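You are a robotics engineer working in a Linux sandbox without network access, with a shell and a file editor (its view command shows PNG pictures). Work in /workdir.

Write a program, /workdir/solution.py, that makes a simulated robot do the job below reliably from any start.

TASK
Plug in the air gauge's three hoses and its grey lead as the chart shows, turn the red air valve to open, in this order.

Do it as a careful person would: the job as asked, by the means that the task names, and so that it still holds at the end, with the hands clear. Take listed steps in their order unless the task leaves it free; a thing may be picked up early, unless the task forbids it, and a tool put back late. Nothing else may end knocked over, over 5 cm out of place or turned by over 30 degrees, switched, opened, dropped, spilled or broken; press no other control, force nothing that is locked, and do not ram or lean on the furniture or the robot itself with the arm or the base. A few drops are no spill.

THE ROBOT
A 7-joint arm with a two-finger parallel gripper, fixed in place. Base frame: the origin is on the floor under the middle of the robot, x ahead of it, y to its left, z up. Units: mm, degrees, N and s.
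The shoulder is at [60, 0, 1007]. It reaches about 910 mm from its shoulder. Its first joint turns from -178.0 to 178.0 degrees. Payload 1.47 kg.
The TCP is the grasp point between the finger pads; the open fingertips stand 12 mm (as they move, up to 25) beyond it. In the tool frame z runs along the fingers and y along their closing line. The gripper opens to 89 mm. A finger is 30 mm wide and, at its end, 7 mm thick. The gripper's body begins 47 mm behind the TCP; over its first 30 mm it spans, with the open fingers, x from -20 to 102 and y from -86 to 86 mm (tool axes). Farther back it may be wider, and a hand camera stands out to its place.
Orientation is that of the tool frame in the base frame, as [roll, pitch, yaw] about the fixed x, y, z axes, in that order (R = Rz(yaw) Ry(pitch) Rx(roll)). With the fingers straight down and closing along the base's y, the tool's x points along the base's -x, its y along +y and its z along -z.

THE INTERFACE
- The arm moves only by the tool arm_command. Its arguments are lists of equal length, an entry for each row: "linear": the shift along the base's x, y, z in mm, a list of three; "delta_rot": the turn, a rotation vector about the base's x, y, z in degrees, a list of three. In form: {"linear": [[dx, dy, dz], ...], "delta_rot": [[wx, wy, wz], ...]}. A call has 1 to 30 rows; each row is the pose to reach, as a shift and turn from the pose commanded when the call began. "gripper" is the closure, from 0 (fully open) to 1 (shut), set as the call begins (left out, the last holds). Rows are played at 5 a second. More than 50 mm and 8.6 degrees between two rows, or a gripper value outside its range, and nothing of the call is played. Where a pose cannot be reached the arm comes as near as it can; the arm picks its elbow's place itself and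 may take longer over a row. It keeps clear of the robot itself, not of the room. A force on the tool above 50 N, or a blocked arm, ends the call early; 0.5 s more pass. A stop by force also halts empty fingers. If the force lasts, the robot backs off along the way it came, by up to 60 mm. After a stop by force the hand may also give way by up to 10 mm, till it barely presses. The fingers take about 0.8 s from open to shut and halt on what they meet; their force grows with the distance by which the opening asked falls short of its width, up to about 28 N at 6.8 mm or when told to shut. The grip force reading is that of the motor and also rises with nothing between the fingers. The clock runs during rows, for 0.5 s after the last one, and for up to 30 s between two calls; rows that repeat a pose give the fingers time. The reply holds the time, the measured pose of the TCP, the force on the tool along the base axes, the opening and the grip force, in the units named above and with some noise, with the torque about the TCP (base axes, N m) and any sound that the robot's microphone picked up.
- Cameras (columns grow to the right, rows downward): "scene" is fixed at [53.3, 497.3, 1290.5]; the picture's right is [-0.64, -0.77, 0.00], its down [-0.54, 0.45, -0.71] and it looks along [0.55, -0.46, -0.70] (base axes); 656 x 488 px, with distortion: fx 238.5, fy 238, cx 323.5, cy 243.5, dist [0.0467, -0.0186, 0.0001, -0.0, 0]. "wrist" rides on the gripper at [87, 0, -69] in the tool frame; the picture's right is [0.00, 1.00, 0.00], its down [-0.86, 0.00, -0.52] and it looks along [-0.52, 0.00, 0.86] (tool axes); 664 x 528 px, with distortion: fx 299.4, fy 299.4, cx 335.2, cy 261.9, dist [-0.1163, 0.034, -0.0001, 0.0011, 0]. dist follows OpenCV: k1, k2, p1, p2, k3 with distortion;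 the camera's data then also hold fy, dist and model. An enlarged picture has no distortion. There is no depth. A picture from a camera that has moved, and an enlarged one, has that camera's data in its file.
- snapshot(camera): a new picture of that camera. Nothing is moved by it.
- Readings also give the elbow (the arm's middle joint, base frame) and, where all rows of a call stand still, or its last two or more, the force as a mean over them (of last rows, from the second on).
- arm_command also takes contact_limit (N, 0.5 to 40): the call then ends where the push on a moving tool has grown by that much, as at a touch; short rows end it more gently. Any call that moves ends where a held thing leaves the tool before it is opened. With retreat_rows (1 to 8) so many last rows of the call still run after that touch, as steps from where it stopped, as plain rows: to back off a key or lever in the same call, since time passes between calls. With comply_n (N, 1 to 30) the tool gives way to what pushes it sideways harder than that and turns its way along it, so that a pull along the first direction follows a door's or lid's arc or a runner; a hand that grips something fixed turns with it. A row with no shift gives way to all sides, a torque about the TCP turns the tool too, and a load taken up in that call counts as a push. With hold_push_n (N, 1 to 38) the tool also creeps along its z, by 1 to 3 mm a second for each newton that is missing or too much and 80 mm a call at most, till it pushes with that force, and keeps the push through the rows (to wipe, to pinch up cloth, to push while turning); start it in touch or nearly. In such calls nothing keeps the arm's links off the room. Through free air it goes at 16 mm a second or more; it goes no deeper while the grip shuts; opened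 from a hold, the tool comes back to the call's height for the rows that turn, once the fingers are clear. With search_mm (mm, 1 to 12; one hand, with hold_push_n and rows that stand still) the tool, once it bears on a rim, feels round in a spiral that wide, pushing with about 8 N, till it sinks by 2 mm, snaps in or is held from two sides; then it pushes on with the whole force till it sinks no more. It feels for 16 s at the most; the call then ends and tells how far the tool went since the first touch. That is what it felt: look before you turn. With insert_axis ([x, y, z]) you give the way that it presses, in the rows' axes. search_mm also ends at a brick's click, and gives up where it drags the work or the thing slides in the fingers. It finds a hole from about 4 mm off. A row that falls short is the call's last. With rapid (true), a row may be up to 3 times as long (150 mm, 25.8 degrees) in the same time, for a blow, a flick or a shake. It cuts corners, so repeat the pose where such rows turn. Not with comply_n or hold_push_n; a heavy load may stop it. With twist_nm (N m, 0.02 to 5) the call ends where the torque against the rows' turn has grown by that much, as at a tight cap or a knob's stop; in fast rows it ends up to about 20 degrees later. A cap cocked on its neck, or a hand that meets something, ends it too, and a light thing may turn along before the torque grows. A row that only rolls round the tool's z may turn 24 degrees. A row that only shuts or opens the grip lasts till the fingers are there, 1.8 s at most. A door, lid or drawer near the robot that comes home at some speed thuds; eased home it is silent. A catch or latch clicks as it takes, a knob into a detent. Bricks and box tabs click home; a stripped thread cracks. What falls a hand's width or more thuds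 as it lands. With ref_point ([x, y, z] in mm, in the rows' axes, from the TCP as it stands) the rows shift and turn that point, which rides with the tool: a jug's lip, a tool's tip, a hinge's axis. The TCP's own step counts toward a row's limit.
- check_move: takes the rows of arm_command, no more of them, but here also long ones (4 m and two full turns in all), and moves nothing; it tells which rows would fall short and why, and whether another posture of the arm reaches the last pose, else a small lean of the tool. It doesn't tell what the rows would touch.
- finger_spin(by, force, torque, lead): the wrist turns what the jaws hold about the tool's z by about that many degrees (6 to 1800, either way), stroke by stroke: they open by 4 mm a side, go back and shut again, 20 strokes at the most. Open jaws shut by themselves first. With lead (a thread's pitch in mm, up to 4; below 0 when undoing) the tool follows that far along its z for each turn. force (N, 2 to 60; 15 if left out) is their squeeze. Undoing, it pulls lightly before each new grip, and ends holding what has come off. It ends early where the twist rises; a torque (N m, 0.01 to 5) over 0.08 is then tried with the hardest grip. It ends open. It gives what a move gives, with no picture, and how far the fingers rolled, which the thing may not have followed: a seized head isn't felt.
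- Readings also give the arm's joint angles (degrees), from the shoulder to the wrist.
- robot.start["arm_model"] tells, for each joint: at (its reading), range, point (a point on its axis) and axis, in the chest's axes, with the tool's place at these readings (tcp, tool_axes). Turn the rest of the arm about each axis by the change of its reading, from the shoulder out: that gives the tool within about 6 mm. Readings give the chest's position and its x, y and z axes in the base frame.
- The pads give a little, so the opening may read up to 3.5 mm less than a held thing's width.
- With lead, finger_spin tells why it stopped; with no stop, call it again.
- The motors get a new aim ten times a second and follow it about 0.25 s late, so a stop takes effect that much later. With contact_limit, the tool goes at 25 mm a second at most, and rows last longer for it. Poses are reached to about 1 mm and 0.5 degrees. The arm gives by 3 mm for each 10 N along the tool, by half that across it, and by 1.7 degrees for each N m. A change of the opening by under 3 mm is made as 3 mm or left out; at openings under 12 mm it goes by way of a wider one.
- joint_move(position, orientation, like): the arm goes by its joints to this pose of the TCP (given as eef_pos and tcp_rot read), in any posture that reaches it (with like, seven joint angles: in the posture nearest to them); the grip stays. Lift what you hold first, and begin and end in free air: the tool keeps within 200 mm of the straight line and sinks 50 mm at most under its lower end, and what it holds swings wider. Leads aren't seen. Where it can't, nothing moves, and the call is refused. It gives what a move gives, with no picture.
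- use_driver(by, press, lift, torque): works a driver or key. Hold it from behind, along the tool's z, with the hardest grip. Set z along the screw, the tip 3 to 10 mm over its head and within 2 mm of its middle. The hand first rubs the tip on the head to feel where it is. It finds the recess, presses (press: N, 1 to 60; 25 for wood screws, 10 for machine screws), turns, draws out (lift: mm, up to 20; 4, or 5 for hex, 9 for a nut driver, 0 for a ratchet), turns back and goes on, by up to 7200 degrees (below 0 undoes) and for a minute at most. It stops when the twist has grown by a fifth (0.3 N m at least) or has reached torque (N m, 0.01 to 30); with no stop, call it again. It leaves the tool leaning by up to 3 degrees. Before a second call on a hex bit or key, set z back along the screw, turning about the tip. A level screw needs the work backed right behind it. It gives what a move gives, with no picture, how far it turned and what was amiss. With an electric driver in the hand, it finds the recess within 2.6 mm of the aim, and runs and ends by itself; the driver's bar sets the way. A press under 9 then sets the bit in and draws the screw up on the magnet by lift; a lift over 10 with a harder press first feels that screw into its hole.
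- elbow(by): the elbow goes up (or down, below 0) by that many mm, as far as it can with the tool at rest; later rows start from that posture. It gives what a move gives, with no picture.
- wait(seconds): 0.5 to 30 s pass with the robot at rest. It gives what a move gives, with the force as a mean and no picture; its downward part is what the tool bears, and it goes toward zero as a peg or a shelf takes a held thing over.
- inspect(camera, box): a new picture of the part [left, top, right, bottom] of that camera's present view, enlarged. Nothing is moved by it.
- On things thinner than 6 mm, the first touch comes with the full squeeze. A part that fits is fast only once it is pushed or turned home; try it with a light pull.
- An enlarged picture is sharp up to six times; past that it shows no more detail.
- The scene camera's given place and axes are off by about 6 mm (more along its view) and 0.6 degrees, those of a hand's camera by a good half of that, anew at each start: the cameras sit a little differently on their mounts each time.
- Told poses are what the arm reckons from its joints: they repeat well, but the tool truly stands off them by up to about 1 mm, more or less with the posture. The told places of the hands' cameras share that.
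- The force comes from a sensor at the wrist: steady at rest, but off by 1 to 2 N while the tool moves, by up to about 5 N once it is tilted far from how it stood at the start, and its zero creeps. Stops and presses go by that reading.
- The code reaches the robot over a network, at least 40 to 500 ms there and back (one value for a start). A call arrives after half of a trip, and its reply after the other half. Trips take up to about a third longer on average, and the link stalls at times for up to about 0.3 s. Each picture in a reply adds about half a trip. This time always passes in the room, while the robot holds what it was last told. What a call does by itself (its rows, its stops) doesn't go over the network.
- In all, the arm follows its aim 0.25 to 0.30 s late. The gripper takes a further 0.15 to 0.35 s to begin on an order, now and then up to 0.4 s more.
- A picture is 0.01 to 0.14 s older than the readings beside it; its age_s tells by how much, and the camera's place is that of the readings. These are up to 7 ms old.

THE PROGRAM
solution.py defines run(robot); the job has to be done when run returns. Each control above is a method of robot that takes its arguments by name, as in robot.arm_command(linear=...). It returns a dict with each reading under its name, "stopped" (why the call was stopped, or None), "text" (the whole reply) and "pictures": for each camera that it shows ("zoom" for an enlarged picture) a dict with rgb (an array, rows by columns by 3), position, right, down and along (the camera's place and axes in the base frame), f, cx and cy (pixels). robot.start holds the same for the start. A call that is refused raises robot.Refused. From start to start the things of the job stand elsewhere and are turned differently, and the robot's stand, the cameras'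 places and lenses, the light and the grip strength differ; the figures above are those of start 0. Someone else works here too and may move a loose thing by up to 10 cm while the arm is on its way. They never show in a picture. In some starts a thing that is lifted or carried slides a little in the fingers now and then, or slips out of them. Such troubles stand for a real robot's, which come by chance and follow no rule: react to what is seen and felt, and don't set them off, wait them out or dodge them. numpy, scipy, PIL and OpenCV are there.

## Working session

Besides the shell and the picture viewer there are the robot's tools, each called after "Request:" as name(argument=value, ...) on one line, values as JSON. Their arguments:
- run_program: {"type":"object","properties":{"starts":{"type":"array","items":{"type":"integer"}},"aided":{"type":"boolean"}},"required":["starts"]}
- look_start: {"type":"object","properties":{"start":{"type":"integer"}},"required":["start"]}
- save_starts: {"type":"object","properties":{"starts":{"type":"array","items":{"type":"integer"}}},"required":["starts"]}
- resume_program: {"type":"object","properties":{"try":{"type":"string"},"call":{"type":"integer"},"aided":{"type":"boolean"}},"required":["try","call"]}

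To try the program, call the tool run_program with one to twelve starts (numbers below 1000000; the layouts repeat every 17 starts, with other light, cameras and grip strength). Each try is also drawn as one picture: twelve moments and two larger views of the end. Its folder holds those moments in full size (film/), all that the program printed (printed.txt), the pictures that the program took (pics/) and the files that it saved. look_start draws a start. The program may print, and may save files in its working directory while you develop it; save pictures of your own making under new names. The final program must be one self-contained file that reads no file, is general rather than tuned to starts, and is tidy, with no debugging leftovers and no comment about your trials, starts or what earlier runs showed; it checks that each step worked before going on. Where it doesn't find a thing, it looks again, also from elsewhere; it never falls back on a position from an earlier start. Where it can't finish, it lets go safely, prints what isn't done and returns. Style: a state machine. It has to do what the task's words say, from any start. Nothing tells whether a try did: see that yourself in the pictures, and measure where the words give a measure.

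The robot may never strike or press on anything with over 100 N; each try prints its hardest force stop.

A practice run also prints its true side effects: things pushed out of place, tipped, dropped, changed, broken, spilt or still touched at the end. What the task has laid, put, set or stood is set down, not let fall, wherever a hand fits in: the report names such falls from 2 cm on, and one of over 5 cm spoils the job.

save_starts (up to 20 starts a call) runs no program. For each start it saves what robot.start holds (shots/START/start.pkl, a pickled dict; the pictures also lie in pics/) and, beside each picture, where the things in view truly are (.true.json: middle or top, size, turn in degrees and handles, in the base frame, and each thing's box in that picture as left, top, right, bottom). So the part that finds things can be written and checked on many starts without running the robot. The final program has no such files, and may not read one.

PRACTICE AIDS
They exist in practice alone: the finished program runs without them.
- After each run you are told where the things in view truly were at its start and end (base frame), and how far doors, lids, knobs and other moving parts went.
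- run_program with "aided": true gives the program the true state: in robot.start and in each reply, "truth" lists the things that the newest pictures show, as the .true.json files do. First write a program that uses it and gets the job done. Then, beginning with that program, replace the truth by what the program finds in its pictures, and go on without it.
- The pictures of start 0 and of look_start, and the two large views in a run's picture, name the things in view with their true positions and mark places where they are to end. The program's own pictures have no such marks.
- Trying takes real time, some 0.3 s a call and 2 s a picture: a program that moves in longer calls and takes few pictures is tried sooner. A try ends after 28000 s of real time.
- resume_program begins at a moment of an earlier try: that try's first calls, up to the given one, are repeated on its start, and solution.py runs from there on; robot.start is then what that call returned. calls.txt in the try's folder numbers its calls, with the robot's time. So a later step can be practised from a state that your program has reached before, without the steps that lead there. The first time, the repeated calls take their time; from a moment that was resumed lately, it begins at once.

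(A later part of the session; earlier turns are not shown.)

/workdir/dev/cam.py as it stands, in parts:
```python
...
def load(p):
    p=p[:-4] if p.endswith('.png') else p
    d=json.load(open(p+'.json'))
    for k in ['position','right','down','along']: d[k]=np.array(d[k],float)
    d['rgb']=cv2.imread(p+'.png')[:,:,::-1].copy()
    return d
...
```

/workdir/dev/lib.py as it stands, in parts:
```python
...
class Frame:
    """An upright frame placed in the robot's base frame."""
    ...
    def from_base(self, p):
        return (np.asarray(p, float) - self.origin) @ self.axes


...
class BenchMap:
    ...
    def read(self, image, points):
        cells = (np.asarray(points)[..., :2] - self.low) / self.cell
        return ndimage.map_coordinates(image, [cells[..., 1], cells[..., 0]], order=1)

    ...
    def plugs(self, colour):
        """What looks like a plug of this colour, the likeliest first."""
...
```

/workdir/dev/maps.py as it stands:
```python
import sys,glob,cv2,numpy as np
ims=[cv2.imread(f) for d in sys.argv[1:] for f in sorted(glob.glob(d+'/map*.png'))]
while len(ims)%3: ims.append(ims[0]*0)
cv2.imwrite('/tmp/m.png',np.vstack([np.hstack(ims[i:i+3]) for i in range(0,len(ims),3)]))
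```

```bash
cd /workdir; cat > dev/ins.py <<'E'
import sys,re
P=r'\[(.*?)\] \[(.*?)\] F \[(.*?)\] w ([\d.]+) d ([-\d.]+) e \[(.*?)\]'
for d in sys.argv[1:]:
    L=open(d+'/log.txt').read().split('\n'); print(d)
    idx=[i for i,l in enumerate(L) if l.startswith(('== pick','== shift','== take_in','== haul'))]
    for i in idx:
        j=next((k for k in range(i+1,len(L)) if L[k].startswith('== look')),len(L)); B=L[i:j]
        s=re.sub(r'== | arc 0| open.*|readout |gauge |supply |button ','',B[0]); n=next((re.search(r'#\d+',l).group(0) for l in B if l.startswith('  #')),'')
        st=''
        for k,l in enumerate(B[1:],1):
            if l.startswith('=='): st=l.split()[1]
            if l.startswith('   fit'): s+=' |'+l[6:].split('guess')[0]
            if 'sank' in l or 'felt' in l or 'gave up' in l: s+=' SRCH'
            if l.startswith('== push_home'):
                m=re.search(P,B[k-1]); s+=' in d%s e[%s]'%(m.group(5),m.group(6)) if m else ''
                e=next((q for q in range(k+1,len(B)) if B[q].startswith('==')),len(B)); R=[re.search(P,x) for x in B[k+1:e]]; R=[r for r in R if r]
                if R: t=min(R,key=lambda r:float(r.group(3).split()[1])); s+=' F%s>d%s'%(t.group(3).split()[1],R[-1].group(5))
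            if 'heard' in l: s+=' '+l.split('heard:')[1].strip()
            if l.startswith('== draw_back'): s+=' BACK'
            if l.startswith('== put_down'): s+=' PUT'
            if 'TROUBLE' in l: s+=' !!'+l[11:50]
            if 'socket_error' in l: s+=' se'+l[16:]
        print(' ',n,s)
E
python3 dev/ins.py runs/014*; python3 dev/maps.py runs/014_start0 ; python3 - <<'E'
import cv2,glob,numpy as np
ims=[cv2.imread(f) for f in sorted(glob.glob('/workdir/runs/014_start0/map*.png'))[:9]+sorted(glob.glob('/workdir/runs/014_start6/map*.png'))[:15]]
cv2.imwrite('/tmp/m.png',np.vstack([np.hstack(ims[i:i+3]) for i in range(0,len(ims),3)]))
E
```

```text
runs/014_start0
  #26 pick A red [455 -59] 1 [1 9 5] | [7.9 -1.8 -0.3 9.8 1.5 -14.5] 0.72  in d7.5 e[0.6 -0.6] F-16.9>d14.4 snap se[0.3 0.2 0.1]
  #63 pick AIR blue [294 -149] 9 [9 9 0] | [8.8 -1.4 -3.4 9.8 -0.1 0.2] 0.68  in d6.1 e[0.0 -0.1] F-17.3>d14.1 snap se[0.4 0.3 -0.2]
  #105 pick B yellow [259 -187] -176 [184 9 0] | [5.8 -1.3 -3.0 10.2 0.6 0.3] 0.7  in d7.4 e[-0.2 -0.6] F-17.3>d14.6 snap se[0.3 0.6 -0.4]
  #145 shift KEY grey [111 -94] 178 arc 60.0 [174 0 0] !!shift the fingers came down on somethin
  #158 pick ring IN red [-80 -54] -179 [181 9 0] | [4.7 -1.2 -0.9 9.3 -1.0 16.9] 0.69  in d6.7 e[-0.1 -0.0] F-16.9>d13.8 snap se[0.3 0.5 -0.2]
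  #197 pick KEY grey [118 -142] -163 [197 9 0] | [5.1 -1.4 -3.4 9.8 0.5 -0.3] 0.69  in d6.0 e[-0.3 -0.5] F-14.4>d13.8 snap se[0.2 0.4 -0.3]
  #246 pick bore IN yellow [729 -154] 11 [11 9 0] | [8.4 -1.3 -2.6 9.8 -0.2 0.0] 0.71  in d4.8 e[0.3 -0.2] F-17.5>d14.3 snap se[0.4 0.6 -0.5]
  #296 pick palm IN grey [608 -95] 26 [26 9 0] | [7.8 -1.4 -3.0 10.2 -0.1 0.3] 0.66  in d4.6 e[0.1 0.3] F-14.4>d14.1 snap se[0.5 0.6 -0.5]
runs/014_start1
  #26 pick KEY grey [263 -54] 170 [169 9 -9] | [8.4 0.9 -2.7 14.3 0.3 5.5] 0.64  in d6.9 e[0.3 -0.4] F-13.7>d13.5 snap se[0.1 -0.3 -0.4]
  #63 pick A red [386 -66] 6 [6 9 5] | [7.2 0.8 -0.7 9.0 0.4 -25.1] 0.67  in d7.2 e[0.3 -0.7] F-17.3>d14.0 snap se[0.2 -0.3 -0.7]
  #101 pick AIR blue [429 -133] 3 [3 9 0] | [7.4 1.3 -3.0 9.5 -0.1 -0.1] 0.73  in d5.0 e[0.8 -0.4] F-15.7>d14.1 snap se[0.6 -0.2 -1.0]
  #144 pick B yellow [192 -208] -175 [185 9 0] | [9.4 0.7 -2.8 9.5 0.2 0.1] 0.74  in d7.2 e[-0.7 0.4] F-18.0>d13.8 snap se[0.2 -0.3 -0.8]
  #187 pick ring IN red [-114 -109] 169 [169 9 0] | [8.2 1.1 -3.0 9.3 0.0 -0.1] 0.74  in d6.7 e[0.2 0.3] F-15.8>d14.2 snap se[0.4 -0.2 -0.6]
  #231 pick bore IN yellow [697 -181] 16 [16 9 0] | [5.9 1.3 -6.8 3.5 -0.2 -29.4] 0.66  in d7.0 e[0.3 -0.9] F-15.4>d13.2 snap se[0.6 -0.6 -1.0]
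  #272 pick OUT blue [-81 -193] 153 [153 9 0] !!carry stopped on the way to the socket
  #287 pick OUT blue [-93 -216] 165 [165 9 0] | [8.4 0.6 -2.9 10.0 0.7 -0.2] 0.74  in d4.5 e[-0.4 -0.3] F-16.8>d14.7 snap se[0.3 -0.3 -0.8]
  #329 pick palm IN grey [387 -250] 2 [3 9 0] | [7.4 0.7 -2.7 10.4 -0.3 0.3] 0.71  in d4.7 e[-0.1 -0.3] F-15.4>d13.9 snap se[0.2 -0.3 -1.0]
runs/014_start3
  #26 shift A red [310 -14] 7 arc 252.0 [32 8 5]
  #43 pick A red [185 -50] 28 [28 9 5] | [6.9 0.5 -0.3 9.8 1.1 -17.1] 0.7  in d7.0 e[-0.0 -0.5] F-16.5>d14.3 snap se[-0.1 0.2 -0.2]
  #82 pick KEY grey [268 -105] -168 [192 9 0] | [13.4 1.1 -2.1 9.6 0.5 -0.7] 0.65  in d4.8 e[0.4 -0.1] F-13.9>d14.0 snap se[0.0 0.2 -0.2]
  #120 pick AIR blue [449 -127] 3 [3 9 0] | [8.3 1.1 -8.1 8.9 -0.3 -34.5] 0.64  in d5.7 e[0.5 -0.1] F-16.9>d13.4 snap se[0.2 -0.1 -0.5]
  #159 pick B yellow [233 -181] 177 [177 9 0] | [8.8 1.2 -2.8 9.7 0.0 0.1] 0.71  in d4.8 e[0.0 0.4] F-17.5>d14.6 snap se[0.2 0.2 -0.3]
  #200 pick bore IN yellow [715 -206] 3 [3 9 0] | [6.7 1.0 -3.1 9.3 -0.6 -0.3] 0.67  in d4.9 e[-0.1 -0.4] F-17.0>d14.4 snap se[0.1 0.4 -0.5]
  #245 shift ring IN red [-138 -128] 175 arc 24.0 [172 0 0]
  #262 pick ring IN red [-137 -85] 173 [173 9 0] | [9.6 0.9 -2.3 9.4 0.0 -0.1] 0.69  in d7.0 e[-0.4 -0.1] F-16.4>d13.5 snap se[0.1 0.1 -0.6]
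  #301 pick OUT blue [-81 -186] 154 [154 9 0] | [7.6 1.2 -3.3 9.6 0.6 1.9] 0.69  in d7.1 e[0.2 0.4] F-16.7>d13.7 snap se[0.1 -0.1 -0.4]
  #343 shift palm IN grey [440 -80] 20 arc 24.0 [18 0 0]
  #361 pick palm IN grey [421 -145] 13 [13 9 0] | [7.3 1.2 -3.6 9.7 -0.4 -0.9] 0.7  in d4.9 e[0.5 0.4] F-14.7>d14.9 snap se[0.2 0.4 -0.1]
runs/014_start6
  #26 shift OUT blue [-41 -33] 179 [-1 9 0]
  #43 shift AIR blue [380 -16] 8 arc 216.0 [18 8 5]
  #61 shift AIR blue [375 -19] 24 arc 24.0 [26 8 9]
  #87 pick AIR blue [372 -95] 31 [31 9 0] | [6.5 0.8 -4.6 12.1 -0.1 3.6] 0.7  in d4.6 e[0.7 -0.5] F-17.7>d14.3 snap se[0.4 0.2 -0.2]
  #126 pick A red [234 -166] -4 [-4 9 0] | [5.8 0.9 -3.5 9.7 -0.3 -0.7] 0.71  in d7.3 e[0.3 0.1] F-16.4>d13.9 snap se[0.6 0.1 -0.2]
  #166 pick B yellow [276 -178] -177 [183 9 0] | [7.7 0.7 -3.0 9.9 0.6 -0.7] 0.71  in d4.6 e[-0.1 -0.2] F-16.5>d14.4 snap se[0.5 0.3 -0.5]
  #207 shift KEY grey [140 -191] -103 [77 9 0]
  #224 shift KEY grey [166 -204] -93 [87 9 0]
  #243 pick KEY grey [205 -213] -79 [-79 9 0] | [6.5 0.7 0.7 9.6 0.3 30.3] 0.57  in d4.7 e[-0.1 0.1] F-14.4>d13.5 snap se[0.5 0.1 -0.4]
  #285 pick OUT blue [-108 -51] 126 [126 9 0] | [7.5 0.9 -3.4 9.8 0.2 -0.2] 0.71  in d4.6 e[0.2 -0.2] F-17.5>d14.4 snap se[0.6 0.3 -0.2]
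  #327 pick ring IN red [-80 -202] 167 [167 9 0] | [7.3 0.8 -4.8 6.3 0.5 -10.6] 0.73  in d7.1 e[-0.3 -0.7] F-17.4>d13.7 snap se[0.5 0.2 -0.7]
  #369 shift bore IN yellow [732 -159] 8 arc 84.0 [-5 0 0]
  #388 pick bore IN yellow [596 -175] 37 [37 9 0] | [6.9 1.1 -3.3 10.1 -0.0 0.0] 0.72  in d7.3 e[0.3 0.0] F-16.5>d14.3 snap se[0.7 0.3 -0.7]
  #432 shift palm IN grey [462 -9] -3 arc 252.0 [80 0 0] !!shift the fingers came down on somethin
  #453 shift palm IN grey [456 -8] -2 arc 252.0 [87 0 0] !!shift the fingers came down on somethin
  #474 shift palm IN grey [456 -9] -2 arc 252.0 [86 0 0] !!shift the fingers came down on somethin
  #495 shift palm IN grey [456 -10] -6 arc 252.0 [85 0 0] !!shift the fingers came down on somethin
  #514 shift palm IN grey [457 -8] -2 arc 252.0 [85 0 0] !!shift the fingers came down on somethin
```

View /tmp/m.png

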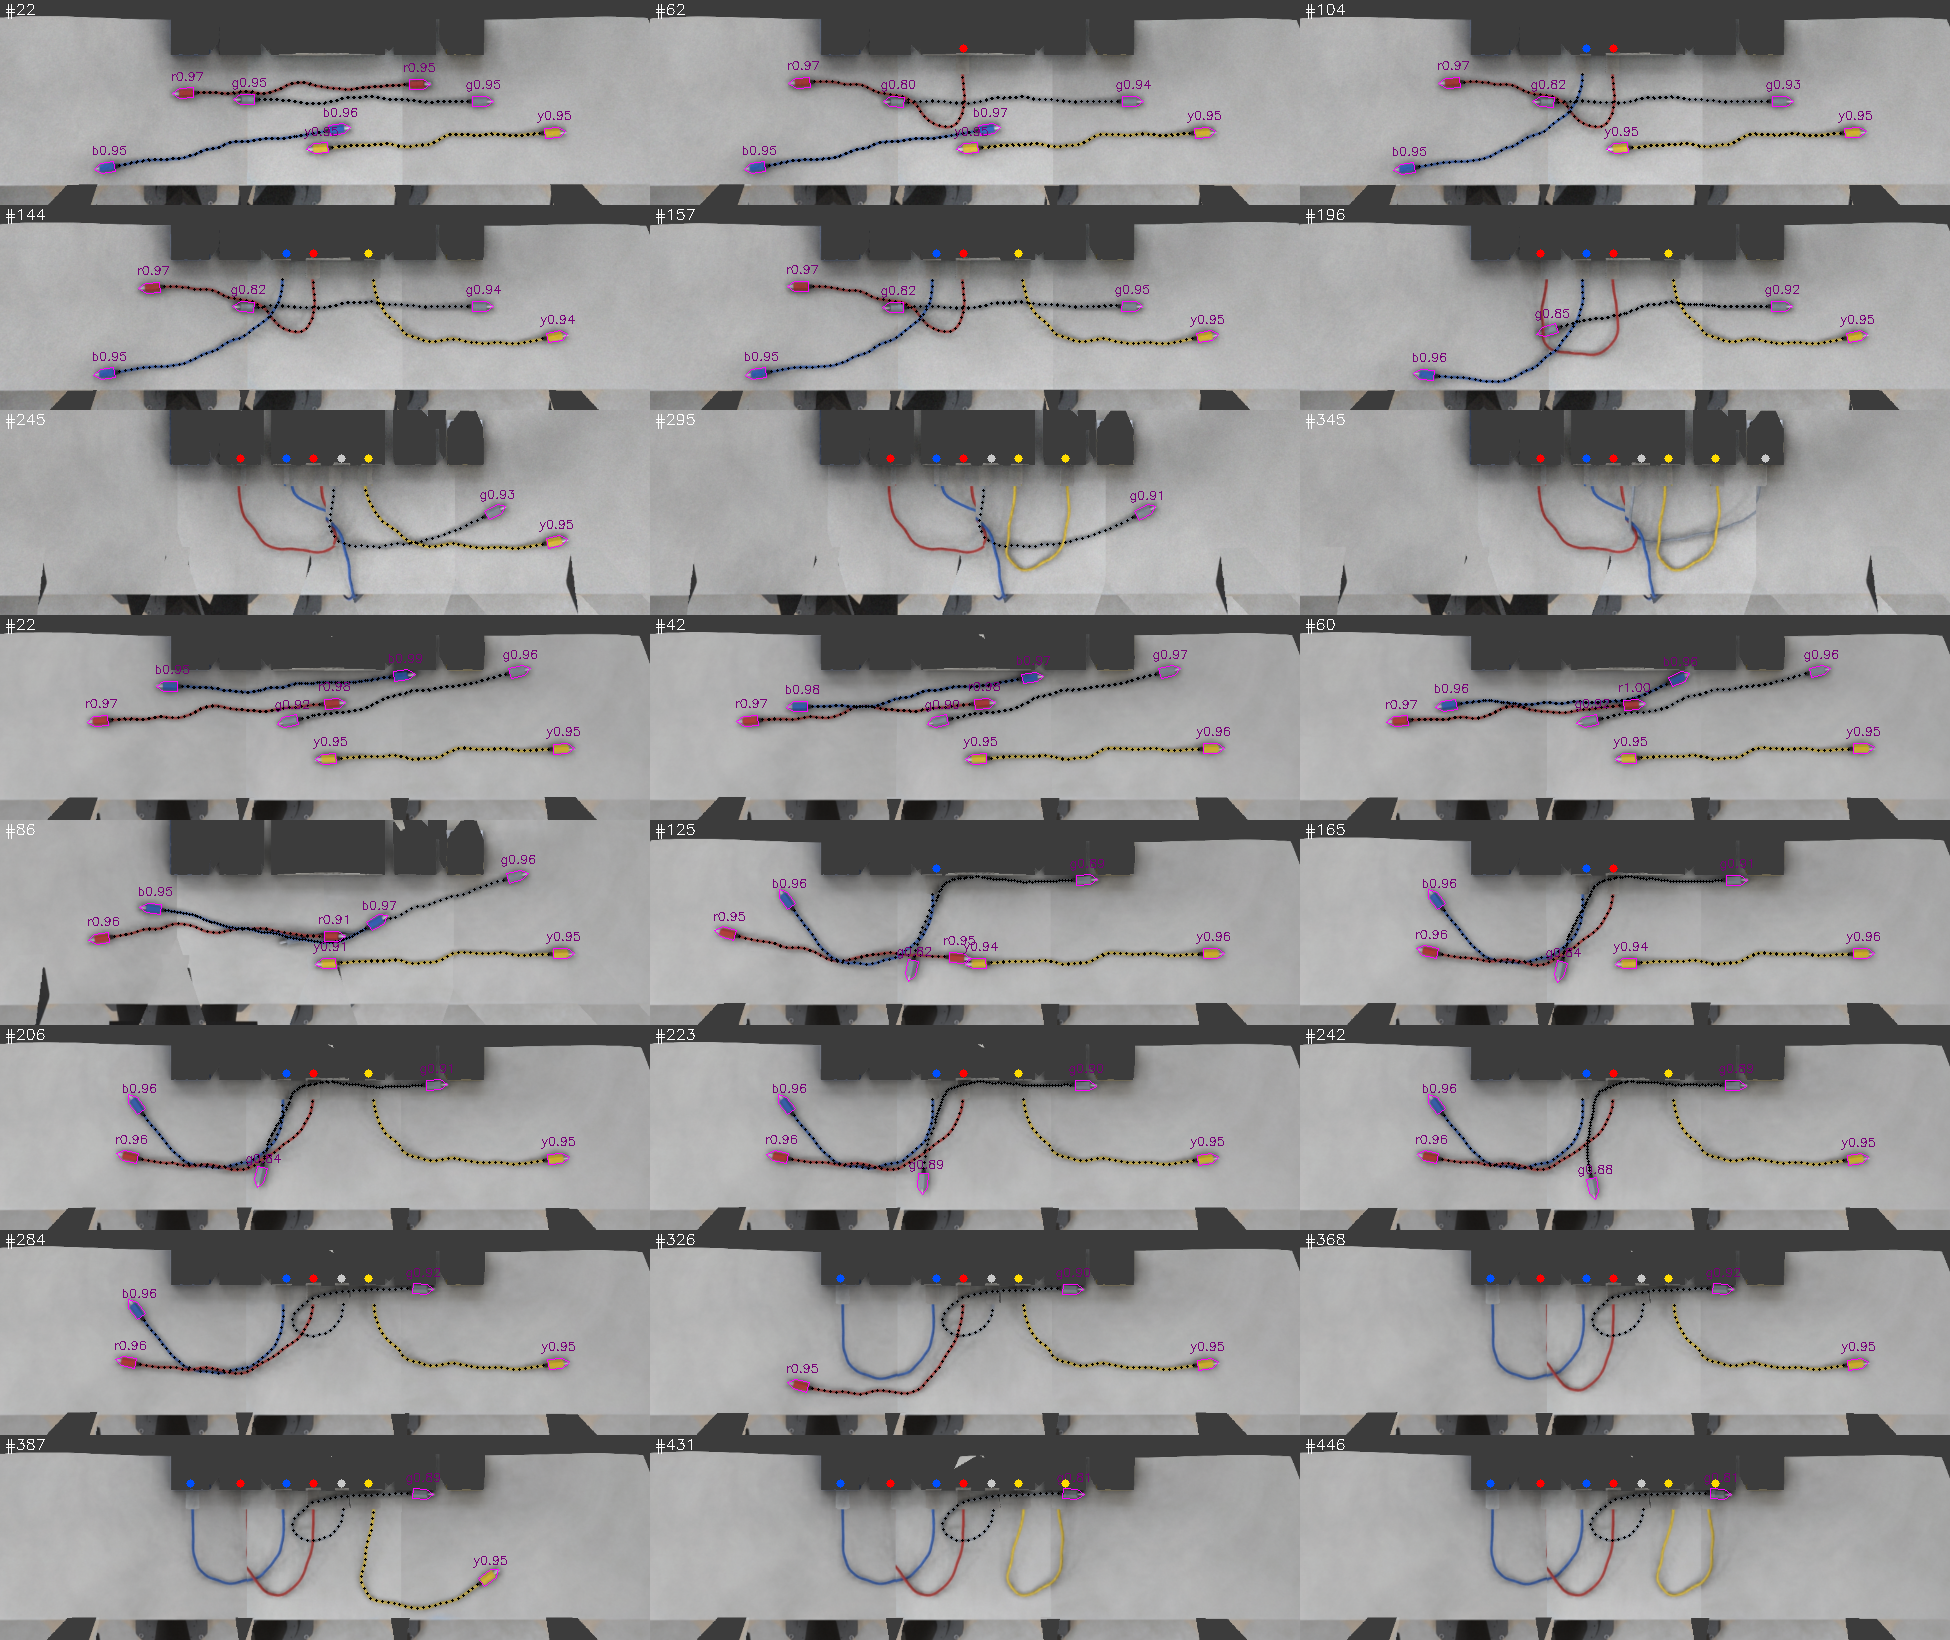

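```bash
cd /workdir
python3 - <<'E'
import cv2,glob,numpy as np
ims=[cv2.imread(f) for f in sorted(glob.glob('/workdir/runs/014_start1/map*.png'))[:9]+sorted(glob.glob('/workdir/runs/014_start3/map*.png'))[:12]]
cv2.imwrite('/tmp/m.png',np.vstack([np.hstack(ims[i:i+3]) for i in range(0,len(ims),3)]))
E
grep -B8 -A8 "TROUBLE carry" runs/014_start1/log.txt | cut -c1-260; python3 - <<'E'
import sys,json,glob; sys.path.insert(0,'/workdir/dev')
from lib import *
import pickle
F=json.load(open('/workdir/dev/frames.json'))
for i in range(17):
    h,o=F[str(i)]; T=Frame([*o,740],h-90); P={}
    for f in glob.glob('/workdir/shots/%d/pics/*.true.json'%i)+glob.glob('/workdir/shots/%d/*.true.json'%i):
        J=json.load(open(f)); J=J if isinstance(J,list) else J.get('things',J)
        for t in J:
            if 'plug' in t['name']: P[(t['name'][:3],tuple(np.round(T.from_base(t.get('centre') or t.get('middle'))).astype(int).tolist()))]=1
    print(i,'sh',np.round(T.from_base([60,0,1007])[:2]).astype(int),' '.join('%s(%d,%d%s)'%(k[0][0],k[1][0],k[1][1],'^' if k[1][2]>7 else '') for k in sorted(P)))
E
```

```text
== pick supply OUT blue [-81 -193] 153 arc 0 [153 9 0] open 28 clutter 0
  #272 t472 [-15.4 -226.7 94.0] [152.8 12.0 0.1] F [-0.2 -0.2 0.3] w 27.8  J [-2 12 50 -70] 
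  #274 t474 [-75.4 -196.1 26.3] [152.7 9.0 0.0] F [0.0 -0.0 0.3] w 27.8  J [6 23 22 -63] 
  #275 t475 [-75.3 -196.2 26.4] [152.7 9.0 -0.1] F [-0.1 -0.1 0.4] w 27.8  J [6 23 22 -63] 
  #276 t479 [-74.5 -196.4 1.9] [152.7 9.0 -0.1] F [-0.1 0.0 0.6] w 27.8  J [4 28 14 -67] stopped in row 12: the force on the tool changed by as much 
  #277 t481 [-74.6 -196.8 2.2] [152.7 9.0 -0.1] F [-0.1 0.3 0.4] w 16.6  J [4 28 14 -67] 
== carry supply OUT blue [-81 -194] 153 arc 0 [153 9 0] open 28 clutter 0
  #278 t483 [-61.5 -178.0 49.0] [141.4 8.9 0.1] F [-0.2 0.1 -0.2] w 0.0  J [8 19 27 -52] stopped in row 5: the held thing left the tool; the commande
!! TROUBLE carry stopped on the way to the socket
== recover
== let_go
  #279 t485 [-61.3 -177.6 48.7] [141.5 9.0 0.0] F [-0.1 0.0 -0.2] w 18.1  J [8 19 26 -52] 
  #280 t486 [-58.8 -180.3 150.4] [141.5 9.0 0.0] F [-0.2 -0.1 -0.2] w 18.1  J [7 13 53 -48] 
== look
  #281 t489 [-40.2 -172.6 225.4] [90.0 16.0 0.2] F [-0.1 -0.1 -0.2] w 88.8  J [20 18 62 -2] 
  #283 t492 [270.0 -173.0 226.1] [90.0 16.1 0.2] F [-0.3 -0.3 -0.1] w 88.8  J [-21 1 54 -44] 
  #285 t495 [579.5 -172.2 225.2] [89.8 15.6 -0.2] F [-0.1 0.0 -0.1] w 88.8  J [-39 34 72 -84] 
0 sh [  67 -523] b(-166,-226) b(296,-150) g(113,-91) g(581,-95) r(-10,-78) r(458,-60) y(258,-189) y(725,-158)
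1 sh [  25 -455] b(-38,-156) b(430,-134) g(264,-55^) g(729,-70) r(-78,-118) r(387,-66) y(191,-206) y(659,-186)
2 sh [  25 -455] b(-114,-151) b(354,-160) g(229,-124) g(696,-154) r(-110,-70) r(358,-90) y(117,-235) y(583,-188)
3 sh [  67 -523] b(-15,-141) b(452,-128) g(267,-107) g(726,-16) r(-152,-78) r(311,-15) y(233,-183) y(700,-211)
4 sh [  35 -515] b(-159,-207) b(305,-147) g(255,-45^) g(701,-148) r(-39,-60) r(429,-71) y(128,-116) y(593,-130)
5 sh [  67 -573] b(-132,-220) b(331,-148) g(224,-114) g(690,-157) r(-159,-100) r(308,-71) y(133,-112) y(590,-215)
6 sh [  35 -565] b(-42,-34) b(425,-13) g(198,-104) g(656,-5) r(-181,-103) r(286,-68) y(274,-179) y(742,-159)
7 sh [  67 -523] b(-28,-137) b(440,-133) g(233,-114) g(681,19) r(-128,-33) r(340,-47) y(274,-209) y(741,-175)
8 sh [ -15 -515] b(-188,-103) b(278,-145) g(79,-105) g(544,-57) r(-153,9) r(302,-101^) y(236,-199) y(702,-156)
9 sh [  35 -565] b(-23,-171) b(444,-141) g(114,-83) g(581,-109) r(-244,22) r(213,-77) y(323,-32) y(780,-137)
10 sh [  35 -515] b(-44,-125) b(421,-179) g(115,-178) g(570,-76) r(-159,-80) r(306,-28) y(246,-55) y(692,-173)
11 sh [  25 -455] b(-201,-20) b(267,-31) g(203,-98) g(670,-69) r(-20,-46) r(448,-60) y(262,-178) y(728,-140)
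12 sh [ -15 -515] b(-54,-69) b(404,-158) g(101,-101) g(565,-116) r(-198,-14) r(267,-65) y(283,-197) y(746,-127)
13 sh [  35 -565] b(-173,-96) b(294,-134) g(137,-219) g(592,-107) r(-52,-37) r(415,-36) y(252,-12^) y(708,-114)
14 sh [ -15 -515] b(-121,-100) b(341,-160^) g(132,-127) g(599,-154) r(-40,-88) r(428,-70) y(153,-227) y(620,-196)
15 sh [ -15 -515] b(-45,-189) b(422,-180) g(177,-33) g(639,-91) r(-141,-129) r(312,-14^) y(181,-116) y(630,-3)
16 sh [  25 -455] b(-70,-150) b(398,-148) g(129,-115) g(597,-119) r(-33,-94) r(431,-32) y(262,-82)
```

View /tmp/m.png

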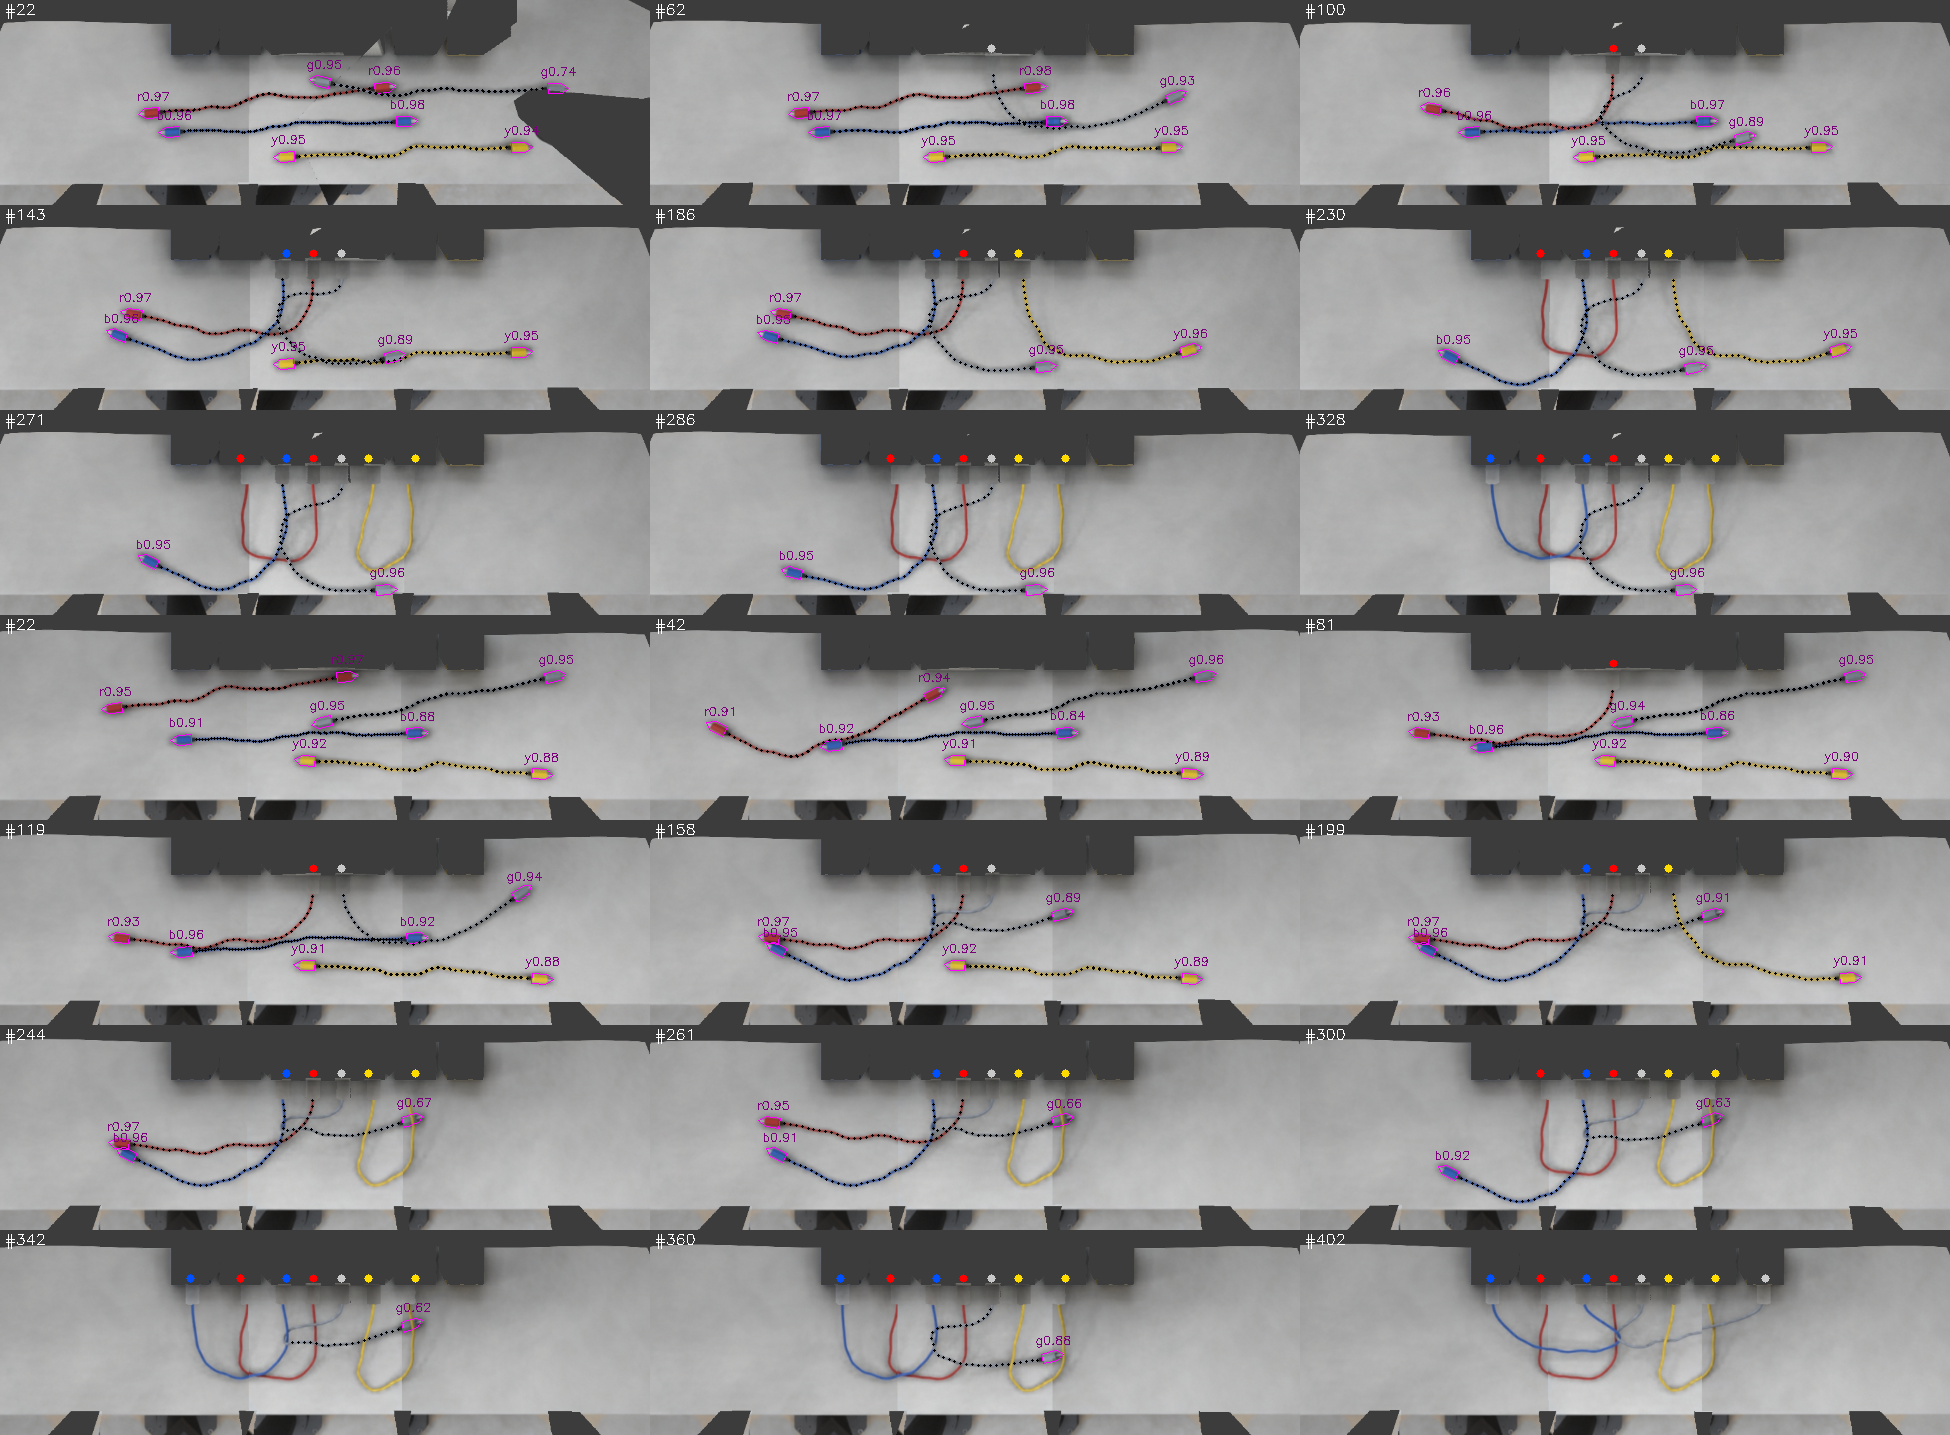

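```bash
cd /workdir && ls && ls dev && wc -l dev/p*.py
```

```text
dev
pics
runs
shots
solution.py
start0
base0.py
build.sh
cam.py
dbg.py
frames.json
inhand_data.py
ins.py
lib.py
maps.py
mont.py
p1_geom.py
p2_bench.py
p3_survey.py
p4_plugs.py
p4z_inhand.py
p5_arm.py
p6_plan.py
p7_job.py
pr.sh
t_ba.py
t_col.py
t_hand.py
t_plug.py
t_row.py
t_seat.py
t_shape.py
t_sock.py
x_cord.py
x_full.py
x_survey.py
  143 dev/p1_geom.py
   88 dev/p2_bench.py
   83 dev/p3_survey.py
  153 dev/p4_plugs.py
  101 dev/p4z_inhand.py
  174 dev/p5_arm.py
  147 dev/p6_plan.py
  478 dev/p7_job.py
 1367 total
```

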